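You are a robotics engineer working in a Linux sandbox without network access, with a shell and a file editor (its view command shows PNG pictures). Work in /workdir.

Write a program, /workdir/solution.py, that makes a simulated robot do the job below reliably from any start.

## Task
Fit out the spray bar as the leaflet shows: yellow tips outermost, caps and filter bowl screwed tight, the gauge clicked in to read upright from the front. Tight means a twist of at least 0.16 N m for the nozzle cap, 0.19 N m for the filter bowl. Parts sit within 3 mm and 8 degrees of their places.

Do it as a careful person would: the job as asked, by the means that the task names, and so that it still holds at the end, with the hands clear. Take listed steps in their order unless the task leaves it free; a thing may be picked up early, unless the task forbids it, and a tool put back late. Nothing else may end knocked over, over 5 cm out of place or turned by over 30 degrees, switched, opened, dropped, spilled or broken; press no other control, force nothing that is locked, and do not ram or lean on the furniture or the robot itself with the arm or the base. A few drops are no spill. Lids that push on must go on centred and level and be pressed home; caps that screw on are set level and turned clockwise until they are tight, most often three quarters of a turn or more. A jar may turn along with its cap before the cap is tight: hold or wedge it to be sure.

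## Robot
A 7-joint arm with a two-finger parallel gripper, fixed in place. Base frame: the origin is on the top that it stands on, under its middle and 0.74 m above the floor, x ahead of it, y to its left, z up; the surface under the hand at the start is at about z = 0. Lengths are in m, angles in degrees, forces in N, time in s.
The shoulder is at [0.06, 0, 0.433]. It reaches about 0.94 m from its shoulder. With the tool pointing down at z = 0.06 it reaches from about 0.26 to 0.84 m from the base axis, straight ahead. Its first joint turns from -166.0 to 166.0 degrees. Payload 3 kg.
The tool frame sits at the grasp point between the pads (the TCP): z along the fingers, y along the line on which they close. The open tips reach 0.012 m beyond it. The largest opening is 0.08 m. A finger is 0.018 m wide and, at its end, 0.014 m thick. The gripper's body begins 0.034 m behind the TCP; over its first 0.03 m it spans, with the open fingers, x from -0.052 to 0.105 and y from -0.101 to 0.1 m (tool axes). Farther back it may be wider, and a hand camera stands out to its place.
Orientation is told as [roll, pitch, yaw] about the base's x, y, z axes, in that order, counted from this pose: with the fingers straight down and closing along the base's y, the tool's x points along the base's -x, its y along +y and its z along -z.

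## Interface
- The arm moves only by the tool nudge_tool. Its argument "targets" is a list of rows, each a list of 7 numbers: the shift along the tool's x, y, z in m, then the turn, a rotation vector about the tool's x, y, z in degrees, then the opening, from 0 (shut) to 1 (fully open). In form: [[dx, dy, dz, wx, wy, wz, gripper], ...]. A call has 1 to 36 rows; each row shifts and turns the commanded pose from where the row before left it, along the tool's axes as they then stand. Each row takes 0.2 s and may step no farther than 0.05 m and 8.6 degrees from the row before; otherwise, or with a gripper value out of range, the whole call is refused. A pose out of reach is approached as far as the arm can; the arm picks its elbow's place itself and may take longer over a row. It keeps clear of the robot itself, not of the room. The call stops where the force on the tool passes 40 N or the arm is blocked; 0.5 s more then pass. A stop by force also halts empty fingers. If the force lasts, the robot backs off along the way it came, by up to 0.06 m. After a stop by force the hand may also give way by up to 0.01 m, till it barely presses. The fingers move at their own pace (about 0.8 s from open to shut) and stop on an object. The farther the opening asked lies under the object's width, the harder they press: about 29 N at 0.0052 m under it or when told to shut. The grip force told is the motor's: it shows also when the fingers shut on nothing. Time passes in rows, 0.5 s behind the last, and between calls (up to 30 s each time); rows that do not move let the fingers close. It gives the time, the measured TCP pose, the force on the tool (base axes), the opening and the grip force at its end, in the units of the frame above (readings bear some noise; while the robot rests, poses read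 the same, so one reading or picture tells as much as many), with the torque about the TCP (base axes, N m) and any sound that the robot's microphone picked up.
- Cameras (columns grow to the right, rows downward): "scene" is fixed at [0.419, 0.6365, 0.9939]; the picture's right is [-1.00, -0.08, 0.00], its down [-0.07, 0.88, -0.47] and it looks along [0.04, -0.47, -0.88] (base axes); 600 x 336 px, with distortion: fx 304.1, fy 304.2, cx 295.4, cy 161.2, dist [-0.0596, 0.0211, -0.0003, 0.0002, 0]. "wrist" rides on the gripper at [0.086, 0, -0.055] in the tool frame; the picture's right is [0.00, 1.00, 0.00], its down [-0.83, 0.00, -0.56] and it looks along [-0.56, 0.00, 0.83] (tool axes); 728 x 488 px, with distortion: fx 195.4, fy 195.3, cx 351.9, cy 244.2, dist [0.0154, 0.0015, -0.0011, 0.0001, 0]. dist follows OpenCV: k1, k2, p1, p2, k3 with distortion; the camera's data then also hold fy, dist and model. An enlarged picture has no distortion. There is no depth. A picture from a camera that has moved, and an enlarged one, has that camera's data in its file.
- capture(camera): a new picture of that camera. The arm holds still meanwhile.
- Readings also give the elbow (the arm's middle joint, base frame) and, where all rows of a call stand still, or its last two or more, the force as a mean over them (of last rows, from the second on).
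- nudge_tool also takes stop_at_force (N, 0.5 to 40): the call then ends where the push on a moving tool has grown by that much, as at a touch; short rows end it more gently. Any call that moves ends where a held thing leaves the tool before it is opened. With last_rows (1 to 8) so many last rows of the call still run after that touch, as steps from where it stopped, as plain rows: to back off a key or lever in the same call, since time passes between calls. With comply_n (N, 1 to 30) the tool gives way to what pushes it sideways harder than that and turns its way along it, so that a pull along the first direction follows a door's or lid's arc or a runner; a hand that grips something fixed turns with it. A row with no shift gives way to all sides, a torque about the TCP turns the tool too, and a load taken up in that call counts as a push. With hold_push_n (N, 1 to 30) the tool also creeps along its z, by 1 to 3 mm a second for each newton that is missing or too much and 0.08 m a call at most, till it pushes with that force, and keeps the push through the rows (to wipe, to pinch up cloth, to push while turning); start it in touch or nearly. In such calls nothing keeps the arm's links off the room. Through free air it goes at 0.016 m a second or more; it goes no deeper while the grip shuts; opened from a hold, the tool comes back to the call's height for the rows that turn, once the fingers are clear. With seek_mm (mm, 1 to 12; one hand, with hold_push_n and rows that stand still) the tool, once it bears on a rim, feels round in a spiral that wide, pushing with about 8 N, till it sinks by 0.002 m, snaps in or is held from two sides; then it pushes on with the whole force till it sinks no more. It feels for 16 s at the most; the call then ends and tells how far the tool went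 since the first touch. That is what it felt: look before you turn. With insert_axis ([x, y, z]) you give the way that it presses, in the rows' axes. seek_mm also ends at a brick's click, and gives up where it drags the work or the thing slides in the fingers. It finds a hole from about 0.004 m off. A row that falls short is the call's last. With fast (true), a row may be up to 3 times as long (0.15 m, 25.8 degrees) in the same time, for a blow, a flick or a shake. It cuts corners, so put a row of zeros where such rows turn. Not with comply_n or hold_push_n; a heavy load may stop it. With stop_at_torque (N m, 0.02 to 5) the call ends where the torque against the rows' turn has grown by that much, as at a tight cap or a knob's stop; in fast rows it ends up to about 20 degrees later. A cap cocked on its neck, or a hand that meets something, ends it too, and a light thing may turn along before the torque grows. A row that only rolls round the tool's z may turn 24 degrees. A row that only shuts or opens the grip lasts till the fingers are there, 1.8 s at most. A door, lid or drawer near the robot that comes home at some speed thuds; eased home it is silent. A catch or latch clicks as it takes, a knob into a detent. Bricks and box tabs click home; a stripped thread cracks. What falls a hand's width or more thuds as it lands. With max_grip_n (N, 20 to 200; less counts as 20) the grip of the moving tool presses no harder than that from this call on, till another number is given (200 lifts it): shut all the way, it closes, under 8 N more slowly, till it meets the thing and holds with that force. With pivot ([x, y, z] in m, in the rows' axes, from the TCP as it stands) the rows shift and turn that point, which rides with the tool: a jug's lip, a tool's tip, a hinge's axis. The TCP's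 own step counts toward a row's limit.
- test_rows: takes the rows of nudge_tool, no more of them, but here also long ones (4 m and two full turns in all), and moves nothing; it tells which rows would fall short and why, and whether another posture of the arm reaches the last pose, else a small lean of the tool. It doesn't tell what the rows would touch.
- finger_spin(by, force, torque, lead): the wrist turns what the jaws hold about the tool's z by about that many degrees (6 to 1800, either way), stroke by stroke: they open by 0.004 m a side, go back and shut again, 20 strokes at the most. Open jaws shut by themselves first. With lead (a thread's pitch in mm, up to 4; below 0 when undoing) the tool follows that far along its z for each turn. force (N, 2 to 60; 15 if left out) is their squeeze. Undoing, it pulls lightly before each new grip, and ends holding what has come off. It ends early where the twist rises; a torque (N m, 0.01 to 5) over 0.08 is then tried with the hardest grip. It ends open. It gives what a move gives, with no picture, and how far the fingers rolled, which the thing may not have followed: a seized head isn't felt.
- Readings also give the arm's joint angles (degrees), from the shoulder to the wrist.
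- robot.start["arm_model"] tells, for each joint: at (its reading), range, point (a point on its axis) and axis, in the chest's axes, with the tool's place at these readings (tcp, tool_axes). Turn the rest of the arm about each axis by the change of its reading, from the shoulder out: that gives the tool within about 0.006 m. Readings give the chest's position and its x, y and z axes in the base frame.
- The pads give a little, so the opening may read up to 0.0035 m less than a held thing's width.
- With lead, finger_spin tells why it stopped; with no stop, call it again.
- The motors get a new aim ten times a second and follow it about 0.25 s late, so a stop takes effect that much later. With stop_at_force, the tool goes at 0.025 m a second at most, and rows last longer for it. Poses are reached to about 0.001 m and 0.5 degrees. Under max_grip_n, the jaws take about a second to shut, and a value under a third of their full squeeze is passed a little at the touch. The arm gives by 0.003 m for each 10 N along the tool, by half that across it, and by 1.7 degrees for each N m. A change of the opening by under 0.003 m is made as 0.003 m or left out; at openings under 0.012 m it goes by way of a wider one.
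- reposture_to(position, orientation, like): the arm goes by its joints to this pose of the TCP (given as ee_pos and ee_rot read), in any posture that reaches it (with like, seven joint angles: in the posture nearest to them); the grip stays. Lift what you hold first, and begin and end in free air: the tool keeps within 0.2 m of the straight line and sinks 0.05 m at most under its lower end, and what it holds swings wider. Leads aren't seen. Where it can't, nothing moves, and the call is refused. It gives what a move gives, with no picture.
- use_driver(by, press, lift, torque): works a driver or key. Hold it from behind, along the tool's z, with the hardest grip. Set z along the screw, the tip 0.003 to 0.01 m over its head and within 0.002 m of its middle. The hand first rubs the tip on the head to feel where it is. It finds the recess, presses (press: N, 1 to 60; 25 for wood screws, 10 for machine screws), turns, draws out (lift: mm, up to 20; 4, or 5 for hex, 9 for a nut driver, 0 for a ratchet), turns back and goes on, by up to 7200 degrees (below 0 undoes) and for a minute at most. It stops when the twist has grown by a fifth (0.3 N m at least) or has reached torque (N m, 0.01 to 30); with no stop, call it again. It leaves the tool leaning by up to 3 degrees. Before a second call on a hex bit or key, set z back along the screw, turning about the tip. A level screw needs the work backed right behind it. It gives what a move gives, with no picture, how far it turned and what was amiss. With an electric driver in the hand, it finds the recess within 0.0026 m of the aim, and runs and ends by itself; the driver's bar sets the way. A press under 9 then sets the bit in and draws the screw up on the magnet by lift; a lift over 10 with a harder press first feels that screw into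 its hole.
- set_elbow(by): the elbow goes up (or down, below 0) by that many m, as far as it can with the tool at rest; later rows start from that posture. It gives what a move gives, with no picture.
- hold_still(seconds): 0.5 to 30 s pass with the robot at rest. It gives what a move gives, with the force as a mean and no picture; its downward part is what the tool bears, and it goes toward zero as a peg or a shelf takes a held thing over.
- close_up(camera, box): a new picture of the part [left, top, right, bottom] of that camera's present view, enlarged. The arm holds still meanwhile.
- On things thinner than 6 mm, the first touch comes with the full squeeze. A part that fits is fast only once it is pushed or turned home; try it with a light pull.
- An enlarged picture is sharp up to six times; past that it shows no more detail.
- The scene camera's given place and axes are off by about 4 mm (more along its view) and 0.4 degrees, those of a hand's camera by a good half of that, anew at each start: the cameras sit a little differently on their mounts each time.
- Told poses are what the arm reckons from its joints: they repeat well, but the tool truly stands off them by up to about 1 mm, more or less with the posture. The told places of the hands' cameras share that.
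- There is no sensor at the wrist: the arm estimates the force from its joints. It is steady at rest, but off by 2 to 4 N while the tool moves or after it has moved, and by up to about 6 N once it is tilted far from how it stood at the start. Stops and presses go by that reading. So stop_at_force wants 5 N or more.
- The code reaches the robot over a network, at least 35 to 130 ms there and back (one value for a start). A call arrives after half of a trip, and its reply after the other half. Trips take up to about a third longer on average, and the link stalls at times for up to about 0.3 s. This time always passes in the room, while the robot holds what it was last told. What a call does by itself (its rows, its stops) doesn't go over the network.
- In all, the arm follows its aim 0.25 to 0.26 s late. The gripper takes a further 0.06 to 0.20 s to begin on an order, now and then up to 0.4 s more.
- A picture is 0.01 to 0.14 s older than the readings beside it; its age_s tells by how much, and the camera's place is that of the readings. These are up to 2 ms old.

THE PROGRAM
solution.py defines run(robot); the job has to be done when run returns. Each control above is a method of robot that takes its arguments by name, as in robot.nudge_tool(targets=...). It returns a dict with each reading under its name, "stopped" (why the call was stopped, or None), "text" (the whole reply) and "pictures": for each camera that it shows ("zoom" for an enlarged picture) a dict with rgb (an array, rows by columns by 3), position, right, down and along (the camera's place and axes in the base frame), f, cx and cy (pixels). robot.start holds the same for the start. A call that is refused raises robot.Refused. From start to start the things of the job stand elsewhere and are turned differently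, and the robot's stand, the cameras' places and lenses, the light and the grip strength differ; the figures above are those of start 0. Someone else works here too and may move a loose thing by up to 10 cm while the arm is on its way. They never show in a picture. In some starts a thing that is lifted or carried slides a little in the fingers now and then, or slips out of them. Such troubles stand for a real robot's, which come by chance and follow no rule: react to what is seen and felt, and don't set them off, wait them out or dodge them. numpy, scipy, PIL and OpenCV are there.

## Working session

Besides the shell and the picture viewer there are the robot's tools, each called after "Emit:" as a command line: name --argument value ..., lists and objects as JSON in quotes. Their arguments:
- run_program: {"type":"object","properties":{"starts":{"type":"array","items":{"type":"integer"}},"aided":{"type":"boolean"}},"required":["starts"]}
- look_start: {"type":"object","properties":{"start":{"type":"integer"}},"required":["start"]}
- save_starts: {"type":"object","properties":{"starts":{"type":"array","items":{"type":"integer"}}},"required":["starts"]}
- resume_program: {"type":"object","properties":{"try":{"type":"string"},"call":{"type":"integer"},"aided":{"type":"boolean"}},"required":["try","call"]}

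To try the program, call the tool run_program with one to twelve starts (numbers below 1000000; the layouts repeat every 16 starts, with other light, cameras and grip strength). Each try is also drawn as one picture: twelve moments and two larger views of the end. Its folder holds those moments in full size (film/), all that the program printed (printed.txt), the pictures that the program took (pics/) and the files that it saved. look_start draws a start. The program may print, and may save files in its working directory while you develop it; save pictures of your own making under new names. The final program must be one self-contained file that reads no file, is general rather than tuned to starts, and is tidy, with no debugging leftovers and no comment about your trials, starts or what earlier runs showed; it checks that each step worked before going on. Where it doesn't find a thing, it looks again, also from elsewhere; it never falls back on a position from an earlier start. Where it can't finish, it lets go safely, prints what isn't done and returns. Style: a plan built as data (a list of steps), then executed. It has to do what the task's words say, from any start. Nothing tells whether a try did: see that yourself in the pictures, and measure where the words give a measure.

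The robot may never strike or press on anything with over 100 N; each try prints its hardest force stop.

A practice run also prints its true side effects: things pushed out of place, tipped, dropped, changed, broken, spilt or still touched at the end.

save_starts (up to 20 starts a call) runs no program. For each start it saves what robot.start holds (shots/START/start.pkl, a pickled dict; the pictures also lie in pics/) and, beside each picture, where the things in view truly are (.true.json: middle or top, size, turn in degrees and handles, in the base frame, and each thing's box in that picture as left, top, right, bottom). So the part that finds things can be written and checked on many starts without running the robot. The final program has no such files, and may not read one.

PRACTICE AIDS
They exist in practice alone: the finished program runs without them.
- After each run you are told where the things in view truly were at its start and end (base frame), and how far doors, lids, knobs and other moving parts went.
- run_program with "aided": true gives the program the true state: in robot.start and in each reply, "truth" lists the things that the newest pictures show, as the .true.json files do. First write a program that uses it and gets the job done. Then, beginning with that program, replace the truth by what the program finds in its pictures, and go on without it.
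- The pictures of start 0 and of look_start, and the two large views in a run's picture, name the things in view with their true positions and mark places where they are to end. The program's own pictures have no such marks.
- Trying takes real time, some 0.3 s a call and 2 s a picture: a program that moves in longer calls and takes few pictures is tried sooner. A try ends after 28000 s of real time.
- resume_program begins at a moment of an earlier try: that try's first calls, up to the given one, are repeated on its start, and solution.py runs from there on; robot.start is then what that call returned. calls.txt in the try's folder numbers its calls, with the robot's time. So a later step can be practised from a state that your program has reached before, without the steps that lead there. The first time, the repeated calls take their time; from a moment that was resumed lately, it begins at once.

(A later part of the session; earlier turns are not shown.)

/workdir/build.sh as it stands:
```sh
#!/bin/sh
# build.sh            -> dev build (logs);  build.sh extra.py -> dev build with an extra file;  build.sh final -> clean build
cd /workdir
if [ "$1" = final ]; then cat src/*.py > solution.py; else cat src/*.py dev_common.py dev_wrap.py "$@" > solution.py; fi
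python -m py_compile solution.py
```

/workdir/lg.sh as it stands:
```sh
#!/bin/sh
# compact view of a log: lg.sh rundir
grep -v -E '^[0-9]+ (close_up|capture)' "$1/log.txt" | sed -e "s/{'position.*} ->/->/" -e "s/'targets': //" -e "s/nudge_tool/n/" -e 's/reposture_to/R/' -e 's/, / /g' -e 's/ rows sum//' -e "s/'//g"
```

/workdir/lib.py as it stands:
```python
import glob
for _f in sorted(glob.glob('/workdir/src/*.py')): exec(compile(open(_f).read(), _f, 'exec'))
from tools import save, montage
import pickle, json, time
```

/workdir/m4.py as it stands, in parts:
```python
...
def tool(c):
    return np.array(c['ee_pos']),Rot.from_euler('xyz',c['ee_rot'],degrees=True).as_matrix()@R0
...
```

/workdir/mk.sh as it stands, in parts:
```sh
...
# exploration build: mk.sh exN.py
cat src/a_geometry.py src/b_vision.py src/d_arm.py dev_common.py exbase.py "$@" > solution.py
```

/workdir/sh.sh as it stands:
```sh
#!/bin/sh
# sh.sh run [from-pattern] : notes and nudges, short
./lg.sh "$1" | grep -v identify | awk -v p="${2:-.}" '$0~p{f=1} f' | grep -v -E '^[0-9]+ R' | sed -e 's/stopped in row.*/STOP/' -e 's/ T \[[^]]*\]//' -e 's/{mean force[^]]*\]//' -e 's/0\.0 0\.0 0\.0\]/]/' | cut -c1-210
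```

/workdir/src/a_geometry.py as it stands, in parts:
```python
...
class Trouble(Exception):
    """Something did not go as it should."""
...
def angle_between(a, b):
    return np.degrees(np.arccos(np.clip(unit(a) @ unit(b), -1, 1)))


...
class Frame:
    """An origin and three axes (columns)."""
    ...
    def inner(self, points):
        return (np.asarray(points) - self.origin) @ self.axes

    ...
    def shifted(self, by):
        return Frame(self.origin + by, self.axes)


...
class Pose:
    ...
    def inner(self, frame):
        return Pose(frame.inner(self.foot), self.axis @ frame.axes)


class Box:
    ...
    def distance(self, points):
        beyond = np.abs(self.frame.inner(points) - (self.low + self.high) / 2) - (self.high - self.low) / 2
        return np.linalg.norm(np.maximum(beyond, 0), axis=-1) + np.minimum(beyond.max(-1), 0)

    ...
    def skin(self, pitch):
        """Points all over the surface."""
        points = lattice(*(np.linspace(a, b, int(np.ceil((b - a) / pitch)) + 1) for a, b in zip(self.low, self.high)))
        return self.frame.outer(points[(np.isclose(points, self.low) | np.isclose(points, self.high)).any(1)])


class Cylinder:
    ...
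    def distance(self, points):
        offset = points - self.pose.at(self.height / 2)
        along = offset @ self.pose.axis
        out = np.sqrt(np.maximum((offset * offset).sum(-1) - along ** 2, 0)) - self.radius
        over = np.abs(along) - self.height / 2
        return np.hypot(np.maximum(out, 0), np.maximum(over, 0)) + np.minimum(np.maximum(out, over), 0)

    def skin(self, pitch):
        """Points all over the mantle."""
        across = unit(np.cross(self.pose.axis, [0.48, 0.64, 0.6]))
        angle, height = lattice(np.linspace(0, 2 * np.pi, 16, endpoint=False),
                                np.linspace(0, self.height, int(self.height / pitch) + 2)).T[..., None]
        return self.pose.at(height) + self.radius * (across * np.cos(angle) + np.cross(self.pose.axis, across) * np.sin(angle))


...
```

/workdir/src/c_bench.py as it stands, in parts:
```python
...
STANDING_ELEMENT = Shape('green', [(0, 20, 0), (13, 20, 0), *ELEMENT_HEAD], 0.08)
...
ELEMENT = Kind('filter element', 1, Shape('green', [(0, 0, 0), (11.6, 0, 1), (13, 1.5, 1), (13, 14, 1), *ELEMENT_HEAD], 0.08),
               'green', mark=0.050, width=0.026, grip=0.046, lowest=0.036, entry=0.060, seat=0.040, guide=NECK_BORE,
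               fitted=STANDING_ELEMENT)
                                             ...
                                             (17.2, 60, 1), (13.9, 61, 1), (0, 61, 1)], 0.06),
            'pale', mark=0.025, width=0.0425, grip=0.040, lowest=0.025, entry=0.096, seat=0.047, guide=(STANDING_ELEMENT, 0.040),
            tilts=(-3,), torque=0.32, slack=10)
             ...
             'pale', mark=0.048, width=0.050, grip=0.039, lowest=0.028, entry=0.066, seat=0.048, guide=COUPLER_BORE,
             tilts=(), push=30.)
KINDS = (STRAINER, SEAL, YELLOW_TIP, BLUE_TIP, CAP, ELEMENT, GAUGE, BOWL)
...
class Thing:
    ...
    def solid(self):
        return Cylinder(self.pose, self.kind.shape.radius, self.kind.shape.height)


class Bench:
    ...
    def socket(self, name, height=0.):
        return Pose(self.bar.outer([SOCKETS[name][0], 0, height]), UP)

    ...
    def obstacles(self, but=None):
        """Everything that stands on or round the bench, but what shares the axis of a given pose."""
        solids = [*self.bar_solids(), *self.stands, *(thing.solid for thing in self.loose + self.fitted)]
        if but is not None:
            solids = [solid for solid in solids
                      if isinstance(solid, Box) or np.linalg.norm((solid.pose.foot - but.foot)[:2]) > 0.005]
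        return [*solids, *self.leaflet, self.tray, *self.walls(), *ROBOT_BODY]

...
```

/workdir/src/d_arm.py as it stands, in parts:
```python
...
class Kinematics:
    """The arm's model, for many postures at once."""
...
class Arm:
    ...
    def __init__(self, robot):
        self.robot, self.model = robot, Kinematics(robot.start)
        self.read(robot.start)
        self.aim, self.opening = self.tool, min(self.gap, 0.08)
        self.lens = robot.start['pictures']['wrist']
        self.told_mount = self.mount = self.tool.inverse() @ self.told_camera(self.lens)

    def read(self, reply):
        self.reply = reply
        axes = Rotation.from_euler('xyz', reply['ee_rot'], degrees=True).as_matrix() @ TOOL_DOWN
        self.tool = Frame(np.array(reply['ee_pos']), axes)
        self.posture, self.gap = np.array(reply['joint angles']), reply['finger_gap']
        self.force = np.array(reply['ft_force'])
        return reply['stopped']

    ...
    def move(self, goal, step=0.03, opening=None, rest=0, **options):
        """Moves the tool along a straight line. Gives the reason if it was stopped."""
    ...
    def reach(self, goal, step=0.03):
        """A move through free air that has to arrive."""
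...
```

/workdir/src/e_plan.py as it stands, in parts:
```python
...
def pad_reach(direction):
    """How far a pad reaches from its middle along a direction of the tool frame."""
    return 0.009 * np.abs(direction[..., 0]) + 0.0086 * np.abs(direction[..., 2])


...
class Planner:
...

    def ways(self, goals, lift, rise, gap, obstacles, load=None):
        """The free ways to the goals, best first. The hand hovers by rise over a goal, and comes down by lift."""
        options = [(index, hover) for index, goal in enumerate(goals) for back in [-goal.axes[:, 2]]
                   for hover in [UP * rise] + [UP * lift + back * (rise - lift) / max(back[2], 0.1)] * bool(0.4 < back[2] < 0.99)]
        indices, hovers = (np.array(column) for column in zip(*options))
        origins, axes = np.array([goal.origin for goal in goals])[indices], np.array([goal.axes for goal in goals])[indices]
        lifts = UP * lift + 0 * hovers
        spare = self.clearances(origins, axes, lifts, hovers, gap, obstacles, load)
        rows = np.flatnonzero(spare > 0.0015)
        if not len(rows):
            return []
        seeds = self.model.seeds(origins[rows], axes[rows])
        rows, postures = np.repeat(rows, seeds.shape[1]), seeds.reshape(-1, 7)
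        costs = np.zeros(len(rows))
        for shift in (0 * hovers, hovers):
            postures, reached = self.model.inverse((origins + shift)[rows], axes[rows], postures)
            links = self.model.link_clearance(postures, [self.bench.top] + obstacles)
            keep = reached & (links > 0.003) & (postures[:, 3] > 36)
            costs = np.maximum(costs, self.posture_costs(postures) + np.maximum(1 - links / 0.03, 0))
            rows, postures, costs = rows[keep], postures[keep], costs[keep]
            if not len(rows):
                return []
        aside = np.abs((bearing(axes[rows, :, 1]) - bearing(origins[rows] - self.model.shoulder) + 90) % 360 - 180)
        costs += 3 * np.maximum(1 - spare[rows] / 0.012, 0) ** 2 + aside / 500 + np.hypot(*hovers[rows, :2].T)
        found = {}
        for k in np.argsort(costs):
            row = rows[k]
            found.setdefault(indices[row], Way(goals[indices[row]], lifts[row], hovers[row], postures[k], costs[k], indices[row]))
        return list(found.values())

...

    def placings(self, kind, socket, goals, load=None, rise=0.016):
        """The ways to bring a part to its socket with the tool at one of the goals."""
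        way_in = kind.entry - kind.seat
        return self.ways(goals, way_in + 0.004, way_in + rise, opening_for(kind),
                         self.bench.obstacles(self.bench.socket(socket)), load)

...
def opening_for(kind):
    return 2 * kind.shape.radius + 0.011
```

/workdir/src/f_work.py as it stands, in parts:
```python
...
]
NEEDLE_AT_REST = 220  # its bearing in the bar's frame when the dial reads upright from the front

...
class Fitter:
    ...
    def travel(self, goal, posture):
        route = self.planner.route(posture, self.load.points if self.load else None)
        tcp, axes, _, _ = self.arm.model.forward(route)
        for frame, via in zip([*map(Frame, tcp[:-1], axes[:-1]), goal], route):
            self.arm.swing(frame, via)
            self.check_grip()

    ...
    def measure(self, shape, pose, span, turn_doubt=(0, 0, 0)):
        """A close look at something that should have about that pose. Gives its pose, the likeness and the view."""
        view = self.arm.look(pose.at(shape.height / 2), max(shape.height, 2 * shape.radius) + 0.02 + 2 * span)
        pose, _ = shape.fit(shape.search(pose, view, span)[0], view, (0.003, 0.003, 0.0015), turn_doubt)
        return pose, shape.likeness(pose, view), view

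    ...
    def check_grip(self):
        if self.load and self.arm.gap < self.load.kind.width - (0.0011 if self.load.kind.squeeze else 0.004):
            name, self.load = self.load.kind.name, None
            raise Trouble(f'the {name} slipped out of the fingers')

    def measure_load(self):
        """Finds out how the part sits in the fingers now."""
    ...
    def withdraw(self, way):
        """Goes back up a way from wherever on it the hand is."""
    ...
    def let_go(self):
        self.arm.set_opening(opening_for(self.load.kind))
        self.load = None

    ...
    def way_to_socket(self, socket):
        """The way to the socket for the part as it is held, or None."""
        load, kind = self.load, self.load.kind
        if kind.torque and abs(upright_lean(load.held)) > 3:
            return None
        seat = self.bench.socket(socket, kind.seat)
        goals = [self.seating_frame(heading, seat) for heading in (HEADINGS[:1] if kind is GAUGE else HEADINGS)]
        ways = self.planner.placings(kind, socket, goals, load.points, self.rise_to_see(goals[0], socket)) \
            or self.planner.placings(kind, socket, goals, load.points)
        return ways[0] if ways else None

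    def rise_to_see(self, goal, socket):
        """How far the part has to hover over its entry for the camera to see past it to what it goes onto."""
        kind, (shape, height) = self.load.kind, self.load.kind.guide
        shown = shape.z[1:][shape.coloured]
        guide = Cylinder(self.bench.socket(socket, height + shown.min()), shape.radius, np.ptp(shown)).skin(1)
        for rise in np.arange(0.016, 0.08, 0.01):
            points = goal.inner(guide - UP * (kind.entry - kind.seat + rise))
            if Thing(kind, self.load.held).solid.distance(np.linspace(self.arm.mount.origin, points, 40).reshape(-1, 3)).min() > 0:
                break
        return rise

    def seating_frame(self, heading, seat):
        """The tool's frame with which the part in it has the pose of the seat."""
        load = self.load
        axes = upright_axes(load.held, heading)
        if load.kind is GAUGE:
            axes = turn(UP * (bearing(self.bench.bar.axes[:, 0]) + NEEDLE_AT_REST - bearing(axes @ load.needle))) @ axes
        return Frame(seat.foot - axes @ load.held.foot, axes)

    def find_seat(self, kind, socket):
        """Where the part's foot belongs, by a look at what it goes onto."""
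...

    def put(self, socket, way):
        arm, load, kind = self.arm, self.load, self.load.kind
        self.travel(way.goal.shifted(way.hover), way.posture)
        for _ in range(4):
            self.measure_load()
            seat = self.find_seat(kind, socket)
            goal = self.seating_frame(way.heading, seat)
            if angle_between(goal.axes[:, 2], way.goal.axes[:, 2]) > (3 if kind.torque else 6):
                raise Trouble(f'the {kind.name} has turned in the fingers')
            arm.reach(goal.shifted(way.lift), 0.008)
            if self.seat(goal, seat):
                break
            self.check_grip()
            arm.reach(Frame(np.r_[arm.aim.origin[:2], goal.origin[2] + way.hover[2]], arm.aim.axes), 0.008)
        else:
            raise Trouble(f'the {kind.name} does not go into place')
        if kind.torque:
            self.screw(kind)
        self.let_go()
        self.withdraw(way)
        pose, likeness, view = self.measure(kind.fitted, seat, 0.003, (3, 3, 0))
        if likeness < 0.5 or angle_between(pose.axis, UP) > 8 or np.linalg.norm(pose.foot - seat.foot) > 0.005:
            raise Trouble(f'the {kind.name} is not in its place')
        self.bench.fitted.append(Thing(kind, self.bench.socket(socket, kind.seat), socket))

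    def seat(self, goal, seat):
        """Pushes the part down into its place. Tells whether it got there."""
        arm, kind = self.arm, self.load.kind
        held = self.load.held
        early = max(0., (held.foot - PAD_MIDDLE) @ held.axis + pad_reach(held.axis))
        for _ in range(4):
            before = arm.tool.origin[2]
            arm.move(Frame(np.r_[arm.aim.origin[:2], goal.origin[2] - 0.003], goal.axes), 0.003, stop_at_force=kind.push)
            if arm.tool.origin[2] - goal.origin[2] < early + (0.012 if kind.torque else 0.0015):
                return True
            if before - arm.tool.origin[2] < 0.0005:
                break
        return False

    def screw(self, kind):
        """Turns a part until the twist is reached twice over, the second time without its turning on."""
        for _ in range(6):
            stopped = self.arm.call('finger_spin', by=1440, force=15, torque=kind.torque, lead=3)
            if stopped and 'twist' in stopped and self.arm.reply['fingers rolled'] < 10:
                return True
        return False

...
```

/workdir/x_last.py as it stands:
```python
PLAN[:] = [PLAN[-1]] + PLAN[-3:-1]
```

```bash
cd /workdir
python - <<'EOF'
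s=open('src/c_bench.py').read()
s=s.replace("entry=0.060, seat=0.040","entry=0.060, seat=0.044").replace("entry=0.096, seat=0.047, guide=(STANDING_ELEMENT, 0.040)","entry=0.100, seat=0.047, guide=(STANDING_ELEMENT, 0.044)").replace("push=30.)","push=26.)")
open('src/c_bench.py','w').write(s)
s=open('src/d_arm.py').read()
s=s.replace("self.robot, self.model = robot, Kinematics(robot.start)","self.robot, self.model, self.heard = robot, Kinematics(robot.start), ''")
s=s.replace("        self.force = np.array(reply['ft_force'])\n","        self.heard += str(reply.get('heard') or '')\n")
open('src/d_arm.py','w').write(s)
s=open('src/e_plan.py').read()
s=s.replace("def placings(self, kind, socket, goals, load=None, rise=0.016):","def placings(self, kind, socket, goals, load=None, peek=0.):").replace("""way_in + rise, opening_for(kind),
                         self.bench.obstacles(self.bench.socket(socket)), load)""","""way_in + 0.016, opening_for(kind),
                         self.bench.obstacles(self.bench.socket(socket)), load, peek)""")
s=s.replace("""    def ways(self, goals, lift, rise, gap, obstacles, load=None):
        \"\"\"The free ways to the goals, best first. The hand hovers by rise over a goal, and comes down by lift.\"\"\"
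        options = [(index, hover) for index, goal in enumerate(goals) for back in [-goal.axes[:, 2]]
                   for hover in [UP * rise] + [UP * lift + back * (rise - lift) / max(back[2], 0.1)] * bool(0.4 < back[2] < 0.99)]
""","""    def ways(self, goals, lift, rise, gap, obstacles, load=None, peek=0.):
        \"\"\"The free ways to the goals, best first. The hand hovers by rise over a goal and by peek beyond it,
        or back along the fingers, and comes down the last stretch by lift.\"\"\"
        options = []
        for index, goal in enumerate(goals):
            back = -goal.axes[:, 2]
            options.append((index, UP * rise + np.cross(goal.axes[:, 1], UP) * peek))
            if 0.4 < back[2] < 0.99 and not peek:
                options.append((index, UP * lift + back * (rise - lift) / back[2]))
""")
s=s.replace("aside / 500 + np.hypot(*hovers[rows, :2].T)","aside / 500 + np.hypot(*hovers[rows, :2].T)")
open('src/e_plan.py','w').write(s)
s=open('src/f_work.py').read()
a=s.index("    def rise_to_see"); b=s.index("    def seating_frame")
s=s[:a]+'''    def peek(self, goal, socket):
        """How far the part has to hover beyond its socket for the camera to see what it goes onto."""
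        kind, (shape, height) = self.load.kind, self.load.kind.guide
        shown = shape.z[1:][shape.coloured]
        guide = Cylinder(self.bench.socket(socket, height + shown.min()), shape.radius, np.ptp(shown)).skin(1)
        for peek in np.arange(0, 0.05, 0.005):
            hover = goal.shifted(UP * (kind.entry - kind.seat + 0.016) + np.cross(goal.axes[:, 1], UP) * peek)
            rays = np.linspace(self.arm.mount.origin, hover.inner(guide), 40).reshape(-1, 3)
            if Thing(kind, self.load.held).solid.distance(rays).min() > 0:
                break
        return peek

'''+s[b:]
s=s.replace("self.rise_to_see(goals[0], socket)","self.peek(goals[0], socket)")
a=s.index("    def put("); b=s.index("    def screw(")
s=s[:a]+'''    def put(self, socket, way):
        arm, load, kind = self.arm, self.load, self.load.kind
        self.travel(way.goal.shifted(way.hover), way.posture)
        for _ in range(3):
            self.measure_load()
            seat = self.find_seat(kind, socket)
            goal = self.seating_frame(way.heading, seat)
            if angle_between(goal.axes[:, 2], way.goal.axes[:, 2]) > (3 if kind.torque else 6):
                raise Trouble(f'the {kind.name} has turned in the fingers')
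            arm.reach(goal.shifted(way.lift), 0.008)
            arm.heard = ''
            if self.seat(goal):
                break
            self.check_grip()
            self.withdraw(way)
        else:
            raise Trouble(f'the {kind.name} does not go into place')
        if kind.torque:
            self.screw(kind)
        self.let_go()
        self.withdraw(way)
        pose, likeness, view = self.measure(kind.fitted, seat, 0.003, (3, 3, 0))
        if likeness < 0.5 or angle_between(pose.axis, UP) > 8 or np.linalg.norm(pose.foot - seat.foot) > 0.005:
            raise Trouble(f'the {kind.name} is not in its place')
        self.bench.fitted.append(Thing(kind, self.bench.socket(socket, kind.seat), socket))

    def seat(self, goal):
        """Pushes the part down into its place, or onto its thread. Tells whether it got there."""
        arm, kind, held = self.arm, self.load.kind, self.load.held
        pads_below_foot = max(0., (held.foot - PAD_MIDDLE) @ held.axis + pad_reach(held.axis))
        deepest = goal.origin[2] - 0.001 - ARM_GIVE * kind.push
        for _ in range(4):
            before = arm.tool.origin[2]
            arm.move(Frame(np.r_[arm.aim.origin[:2], deepest], goal.axes), 0.003, stop_at_force=kind.push)
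            if arm.tool.origin[2] - goal.origin[2] < pads_below_foot + (0.012 if kind.torque else 0.002):
                return True
            if before - arm.tool.origin[2] < 0.0005:
                break
        return False

'''+s[b:]
s=s.replace("NEEDLE_AT_REST = 220","ARM_GIVE = 0.0003     # m for each N along the tool\nNEEDLE_AT_REST = 220")
open('src/f_work.py','w').write(s)
EOF
./build.sh x_last.py
```

```text
(no output)
```

Emit:
run_program --starts '[0]' --aided true

```text
start 0: the program ran to its end; ended at 400 s after 332 calls; force stops 0; side effects: none; picture: runs/020_start0/film.png
truly, at the start (base frame, m): nozzle strainer middle [0.378, 0.166, 0.022], turned 48.0 degrees; nozzle seal middle [0.687, 0.286, 0.017], turned -135.0 degrees; nozzle strainer middle [0.605, 0.024, 0.022], turned 160.0 degrees; nozzle seal middle [0.655, 0.254, 0.017], turned -135.0 degrees; blue spray tip middle [0.196, -0.266, 0.011], turned 174.0 degrees; nozzle strainer middle [0.388, 0.233, 0.022], turned 172.0 degrees; nozzle seal middle [0.623, 0.222, 0.017], turned -135.0 degrees; blue spray tip middle [0.175, -0.215, 0.011], turned -165.0 degrees; nozzle strainer middle [0.829, 0.14, 0.022], turned 47.0 degrees; nozzle seal middle [0.591, 0.19, 0.017], turned -135.0 degrees; yellow spray tip middle [0.056, -0.241, 0.011], turned -132.0 degrees; filter element middle [0.548, 0.387, 0.028], turned -129.0 degrees; nozzle cap middle [0.24, -0.226, 0.014], turned -151.0 degrees; nozzle cap middle [0.14, -0.313, 0.014], turned -141.0 degrees; nozzle cap middle [0.372, -0.352, 0.014], turned -138.0 degrees; nozzle cap middle [0.294, -0.308, 0.014], turned 63.0 degrees
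truly, at the end (base frame, m): nozzle strainer middle [0.378, 0.166, 0.022], turned 48.0 degrees; yellow spray tip middle [0.095, -0.21, 0.011], turned -103.0 degrees; nozzle strainer middle [0.605, 0.024, 0.022], turned 160.0 degrees; blue spray tip middle [0.196, -0.266, 0.011], turned 174.0 degrees; nozzle strainer middle [0.388, 0.233, 0.022], turned 172.0 degrees; blue spray tip middle [0.175, -0.215, 0.011], turned -165.0 degrees; nozzle strainer middle [0.829, 0.14, 0.022], turned 47.0 degrees; nozzle seal middle [0.591, 0.19, 0.017], turned -135.0 degrees; filter element middle [0.521, 0.098, 0.072], turned -159.0 degrees; nozzle cap middle [0.24, -0.226, 0.014], turned -151.0 degrees; nozzle cap middle [0.14, -0.313, 0.014], turned -141.0 degrees; nozzle cap middle [0.372, -0.352, 0.014], turned -138.0 degrees; nozzle cap middle [0.294, -0.308, 0.014], turned 63.0 degrees; filter bowl middle [0.348, 0.349, 0.031], turned -51.0 degrees; pressure gauge middle [0.283, -0.141, 0.072], turned -135.0 degrees
Stopped because the filter bowl could not be gripped the right way. Not done: filter bowl on neck
```

```bash
cd /workdir && grep -E 'heard' runs/020_start0/log.txt | cut -c1-300;  ./sh.sh runs/020_start0 '> fit .filter bowl' | grep '#' | head -42 ; python vw.py runs/020_start0 | cut -c200-900
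```

```text
118 nudge_tool {'targets': '11 rows sum [-15.4, -0.0, 26.7, 0.0, 0.0, 0.0] g 0.0', 'stop_at_force': 26.0} -> 119.4 [0.2862, -0.1423, 0.0906] [0.1, 29.8, -19.8] F [-1.7, 1.7, 0.5] T [-0.09, -0.29, 0.13] gap 0.0491 28.9 stopped in row 11: the force on the tool changed by as much as was asked; the comm
  # > fit (filter bowl neck)
  # choose (filter bowl neck) -> (filter bowlP[375.7 90.3 25.8]ax[-0.985 -0.135 -0.108] Way(at [334.9 84.8 24.5] h8 l24 hov[0.0 0.0 59.0] c2.23 q[109.0 54.0 -49.0 161.0 153.0 35.0 -86.0])) 
  # > take (filter bowlP[375.7 90.3 25.8]ax[-0.985 -0.135 -0.108] Way(at [334.9 84.8 24.5] h8 l24 hov[0.0 0.0 59.0] c2.23 q[109.0 54.0 -49.0 161.0 153.0 35.0 -86.0]))
  # notice 4 4 2 2 4 0 0 1
  # measure SpaleP[375.7 90.3 25.8]ax[-0.985 -0.135 -0.108]->(P[373.9 86.4 24.9]ax[-0.992 -0.086 -0.096] 0.429) TRUE bowl d[3.3 3.2 1.1] tilt 93 yaw 11.0
  # !! TROUBLE in take the filter bowl is no longer where it was
  # > recover (the filter bowl is no longer where it was)
  # > look_at ([0.335 0.084 0.084] 0.22)
  # notice 4 4 2 2 4 0 0 1
  # choose (filter bowl neck) -> (filter bowlP[319.5 81.1 24.4]ax[0.98 0.197 -0.04] Way(at [359.2 89.1 26.2] h191 l8 hov[0.0 0.0 58.0] c2.09 q[15.0 23.0 2.0 161.0 1.0 4.0 -176.0])) 
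  # > take (filter bowlP[319.5 81.1 24.4]ax[0.98 0.197 -0.04] Way(at [359.2 89.1 26.2] h191 l8 hov[0.0 0.0 58.0] c2.09 q[15.0 23.0 2.0 161.0 1.0 4.0 -176.0]))
  # notice 4 4 2 2 4 0 0 1
  # measure SpaleP[319.5 81.1 24.4]ax[0.98 0.197 -0.04]->(P[319.0 79.7 24.8]ax[0.98 0.198 -0.025] 0.936) TRUE bowl d[-1.9 1.3 -1.0] tilt 93 yaw 11.0
  # measure SpaleP[319.0 79.7 24.8]ax[0.98 0.198 -0.025]->(P[320.1 80.1 25.0]ax[0.979 0.2 -0.041] 0.902) TRUE bowl d[-3.0 0.8 -0.8] tilt 93 yaw 11.0
  # measure_load like 1.00 d[-0.4 1.1 -0.2] P[-40.1 -0.7 7.5]ax[0.994 0.016 -0.105] lean -84.0 tilt 92.1 TRUE bowl d[-2.1 -1.0 -0.9] tilt 93 yaw 28.0
  # way_to_socket (neck) -> None 
  # > set_down ()
  # > lower (Way(at [293.3 292.3 26.6] h50 l6 hov[0.0 0.0 72.0] c0.00 q[52.0 25.0 -0.0 159.0 -0.0 -10.0 2.0]) [0.3 0.3 0.0])
  # measure_load like 0.75 d[0.2 0.5 0.3] P[-40.1 -0.7 7.5]ax[0.994 0.016 -0.105] lean -84.0 tilt 89.9 TRUE bowl d[1.2 1.0 -1.2] tilt 90 yaw -43.0
  # notice 4 4 2 2 4 0 0 1
  # choose (filter bowl neck) -> (filter bowlP[322.2 321.7 25.0]ax[-0.658 -0.751 -0.044] Way(at [294.8 290.4 26.2] h49 l28 hov[0.0 0.0 58.0] c1.93 q[-20.0 47.0 49.0 150.0 -149.0 34.0 112.0])) 
  # > take (filter bowlP[322.2 321.7 25.0]ax[-0.658 -0.751 -0.044] Way(at [294.8 290.4 26.2] h49 l28 hov[0.0 0.0 58.0] c1.93 q[-20.0 47.0 49.0 150.0 -149.0 34.0 112.0]))
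  # notice 4 4 2 2 4 0 0 1
  # measure SpaleP[322.2 321.7 25.0]ax[-0.658 -0.751 -0.044]->(P[317.6 320.3 24.9]ax[-0.656 -0.753 -0.046] 0.955) TRUE none
  # measure SpaleP[317.6 320.3 24.9]ax[-0.656 -0.753 -0.046]->(P[318.8 321.2 24.1]ax[-0.665 -0.746 -0.039] 0.549) TRUE none
  # measure_load like 0.66 d[-0.1 0.5 0.1] P[-35.7 0.0 21.2]ax[0.9 -0.0 -0.435] lean -64.2 tilt 92.2 TRUE none
  # way_to_socket (neck) -> None 
  # > set_down ()
  # > lower (Way(at [301.7 322.0 43.5] h50 l-59 hov[0.0 0.0 72.0] c0.02 q[52.0 45.0 1.0 107.0 2.0 87.0 1.0]) [0.3 0.32 0.0])
  # measure_load like 1.00 d[-0.2 0.3 0.4] P[-35.7 0.0 21.2]ax[0.9 -0.0 -0.435] lean -64.2 tilt 5.0 TRUE none
  # notice 4 4 2 2 4 0 0 1
  # choose (filter bowl neck) -> (filter bowlP[303.1 323.8 -0.2] Way(at [303.1 323.8 43.2] h50 l-0 hov[0.0 0.0 72.0] c0.01 q[53.0 22.0 -0.0 152.0 0.0 6.0 3.0])) 2.5s
  # > take (filter bowlP[303.1 323.8 -0.2] Way(at [303.1 323.8 43.2] h50 l-0 hov[0.0 0.0 72.0] c0.01 q[53.0 22.0 -0.0 152.0 0.0 6.0 3.0]))
  # notice 4 4 2 2 4 0 0 1
  # measure SpaleP[303.1 323.8 -0.2]->(P[302.8 323.6 2.0] 1) TRUE none
  # measure SpaleP[302.8 323.6 2.0]->(P[302.7 323.8 1.3] 0.974) TRUE none
  # !! TROUBLE in take the arm was stopped (STOP
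  # > recover (the arm was stopped (STOP
  # way_to_socket (neck) -> Way(at [523.4 97.7 90.5] h10 l0 hov[30.0 5.0 69.0] c0.03 q[12.0 23.0 -0.0 136.0 -0.0 21.0 2.0]) 
  # > put (neck Way(at [523.4 97.7 90.5] h10 l0 hov[30.0 5.0 69.0] c0.03 q[12.0 23.0 -0.0 136.0 -0.0 21.0 2.0]))
  # !! TROUBLE in put the filter bowl slipped out of the fingers
  # > recover (the filter bowl slipped out of the fingers)
10:measure_l 114:measure_l 116:measure 123:measure 127:take 129:measure 134:measure 139:measure_l 143:measure_l 145:measure 153:measure 159:take 161:measure 166:look_at 172:take 174:measure 179:measure 185:measure_l 189:measure_l 196:lower 203:take 205:measure 210:measure 216:measure_l 221:measure_l 228:lower 235:take 237:measure 242:measure 251:look_at 258:take 260:measure 265:measure 273:look_at 280:take 282:measure 287:measure 295:look_at 301:take 303:measure 308:measure 313:measure_l 317:measure_l 326:lower
```

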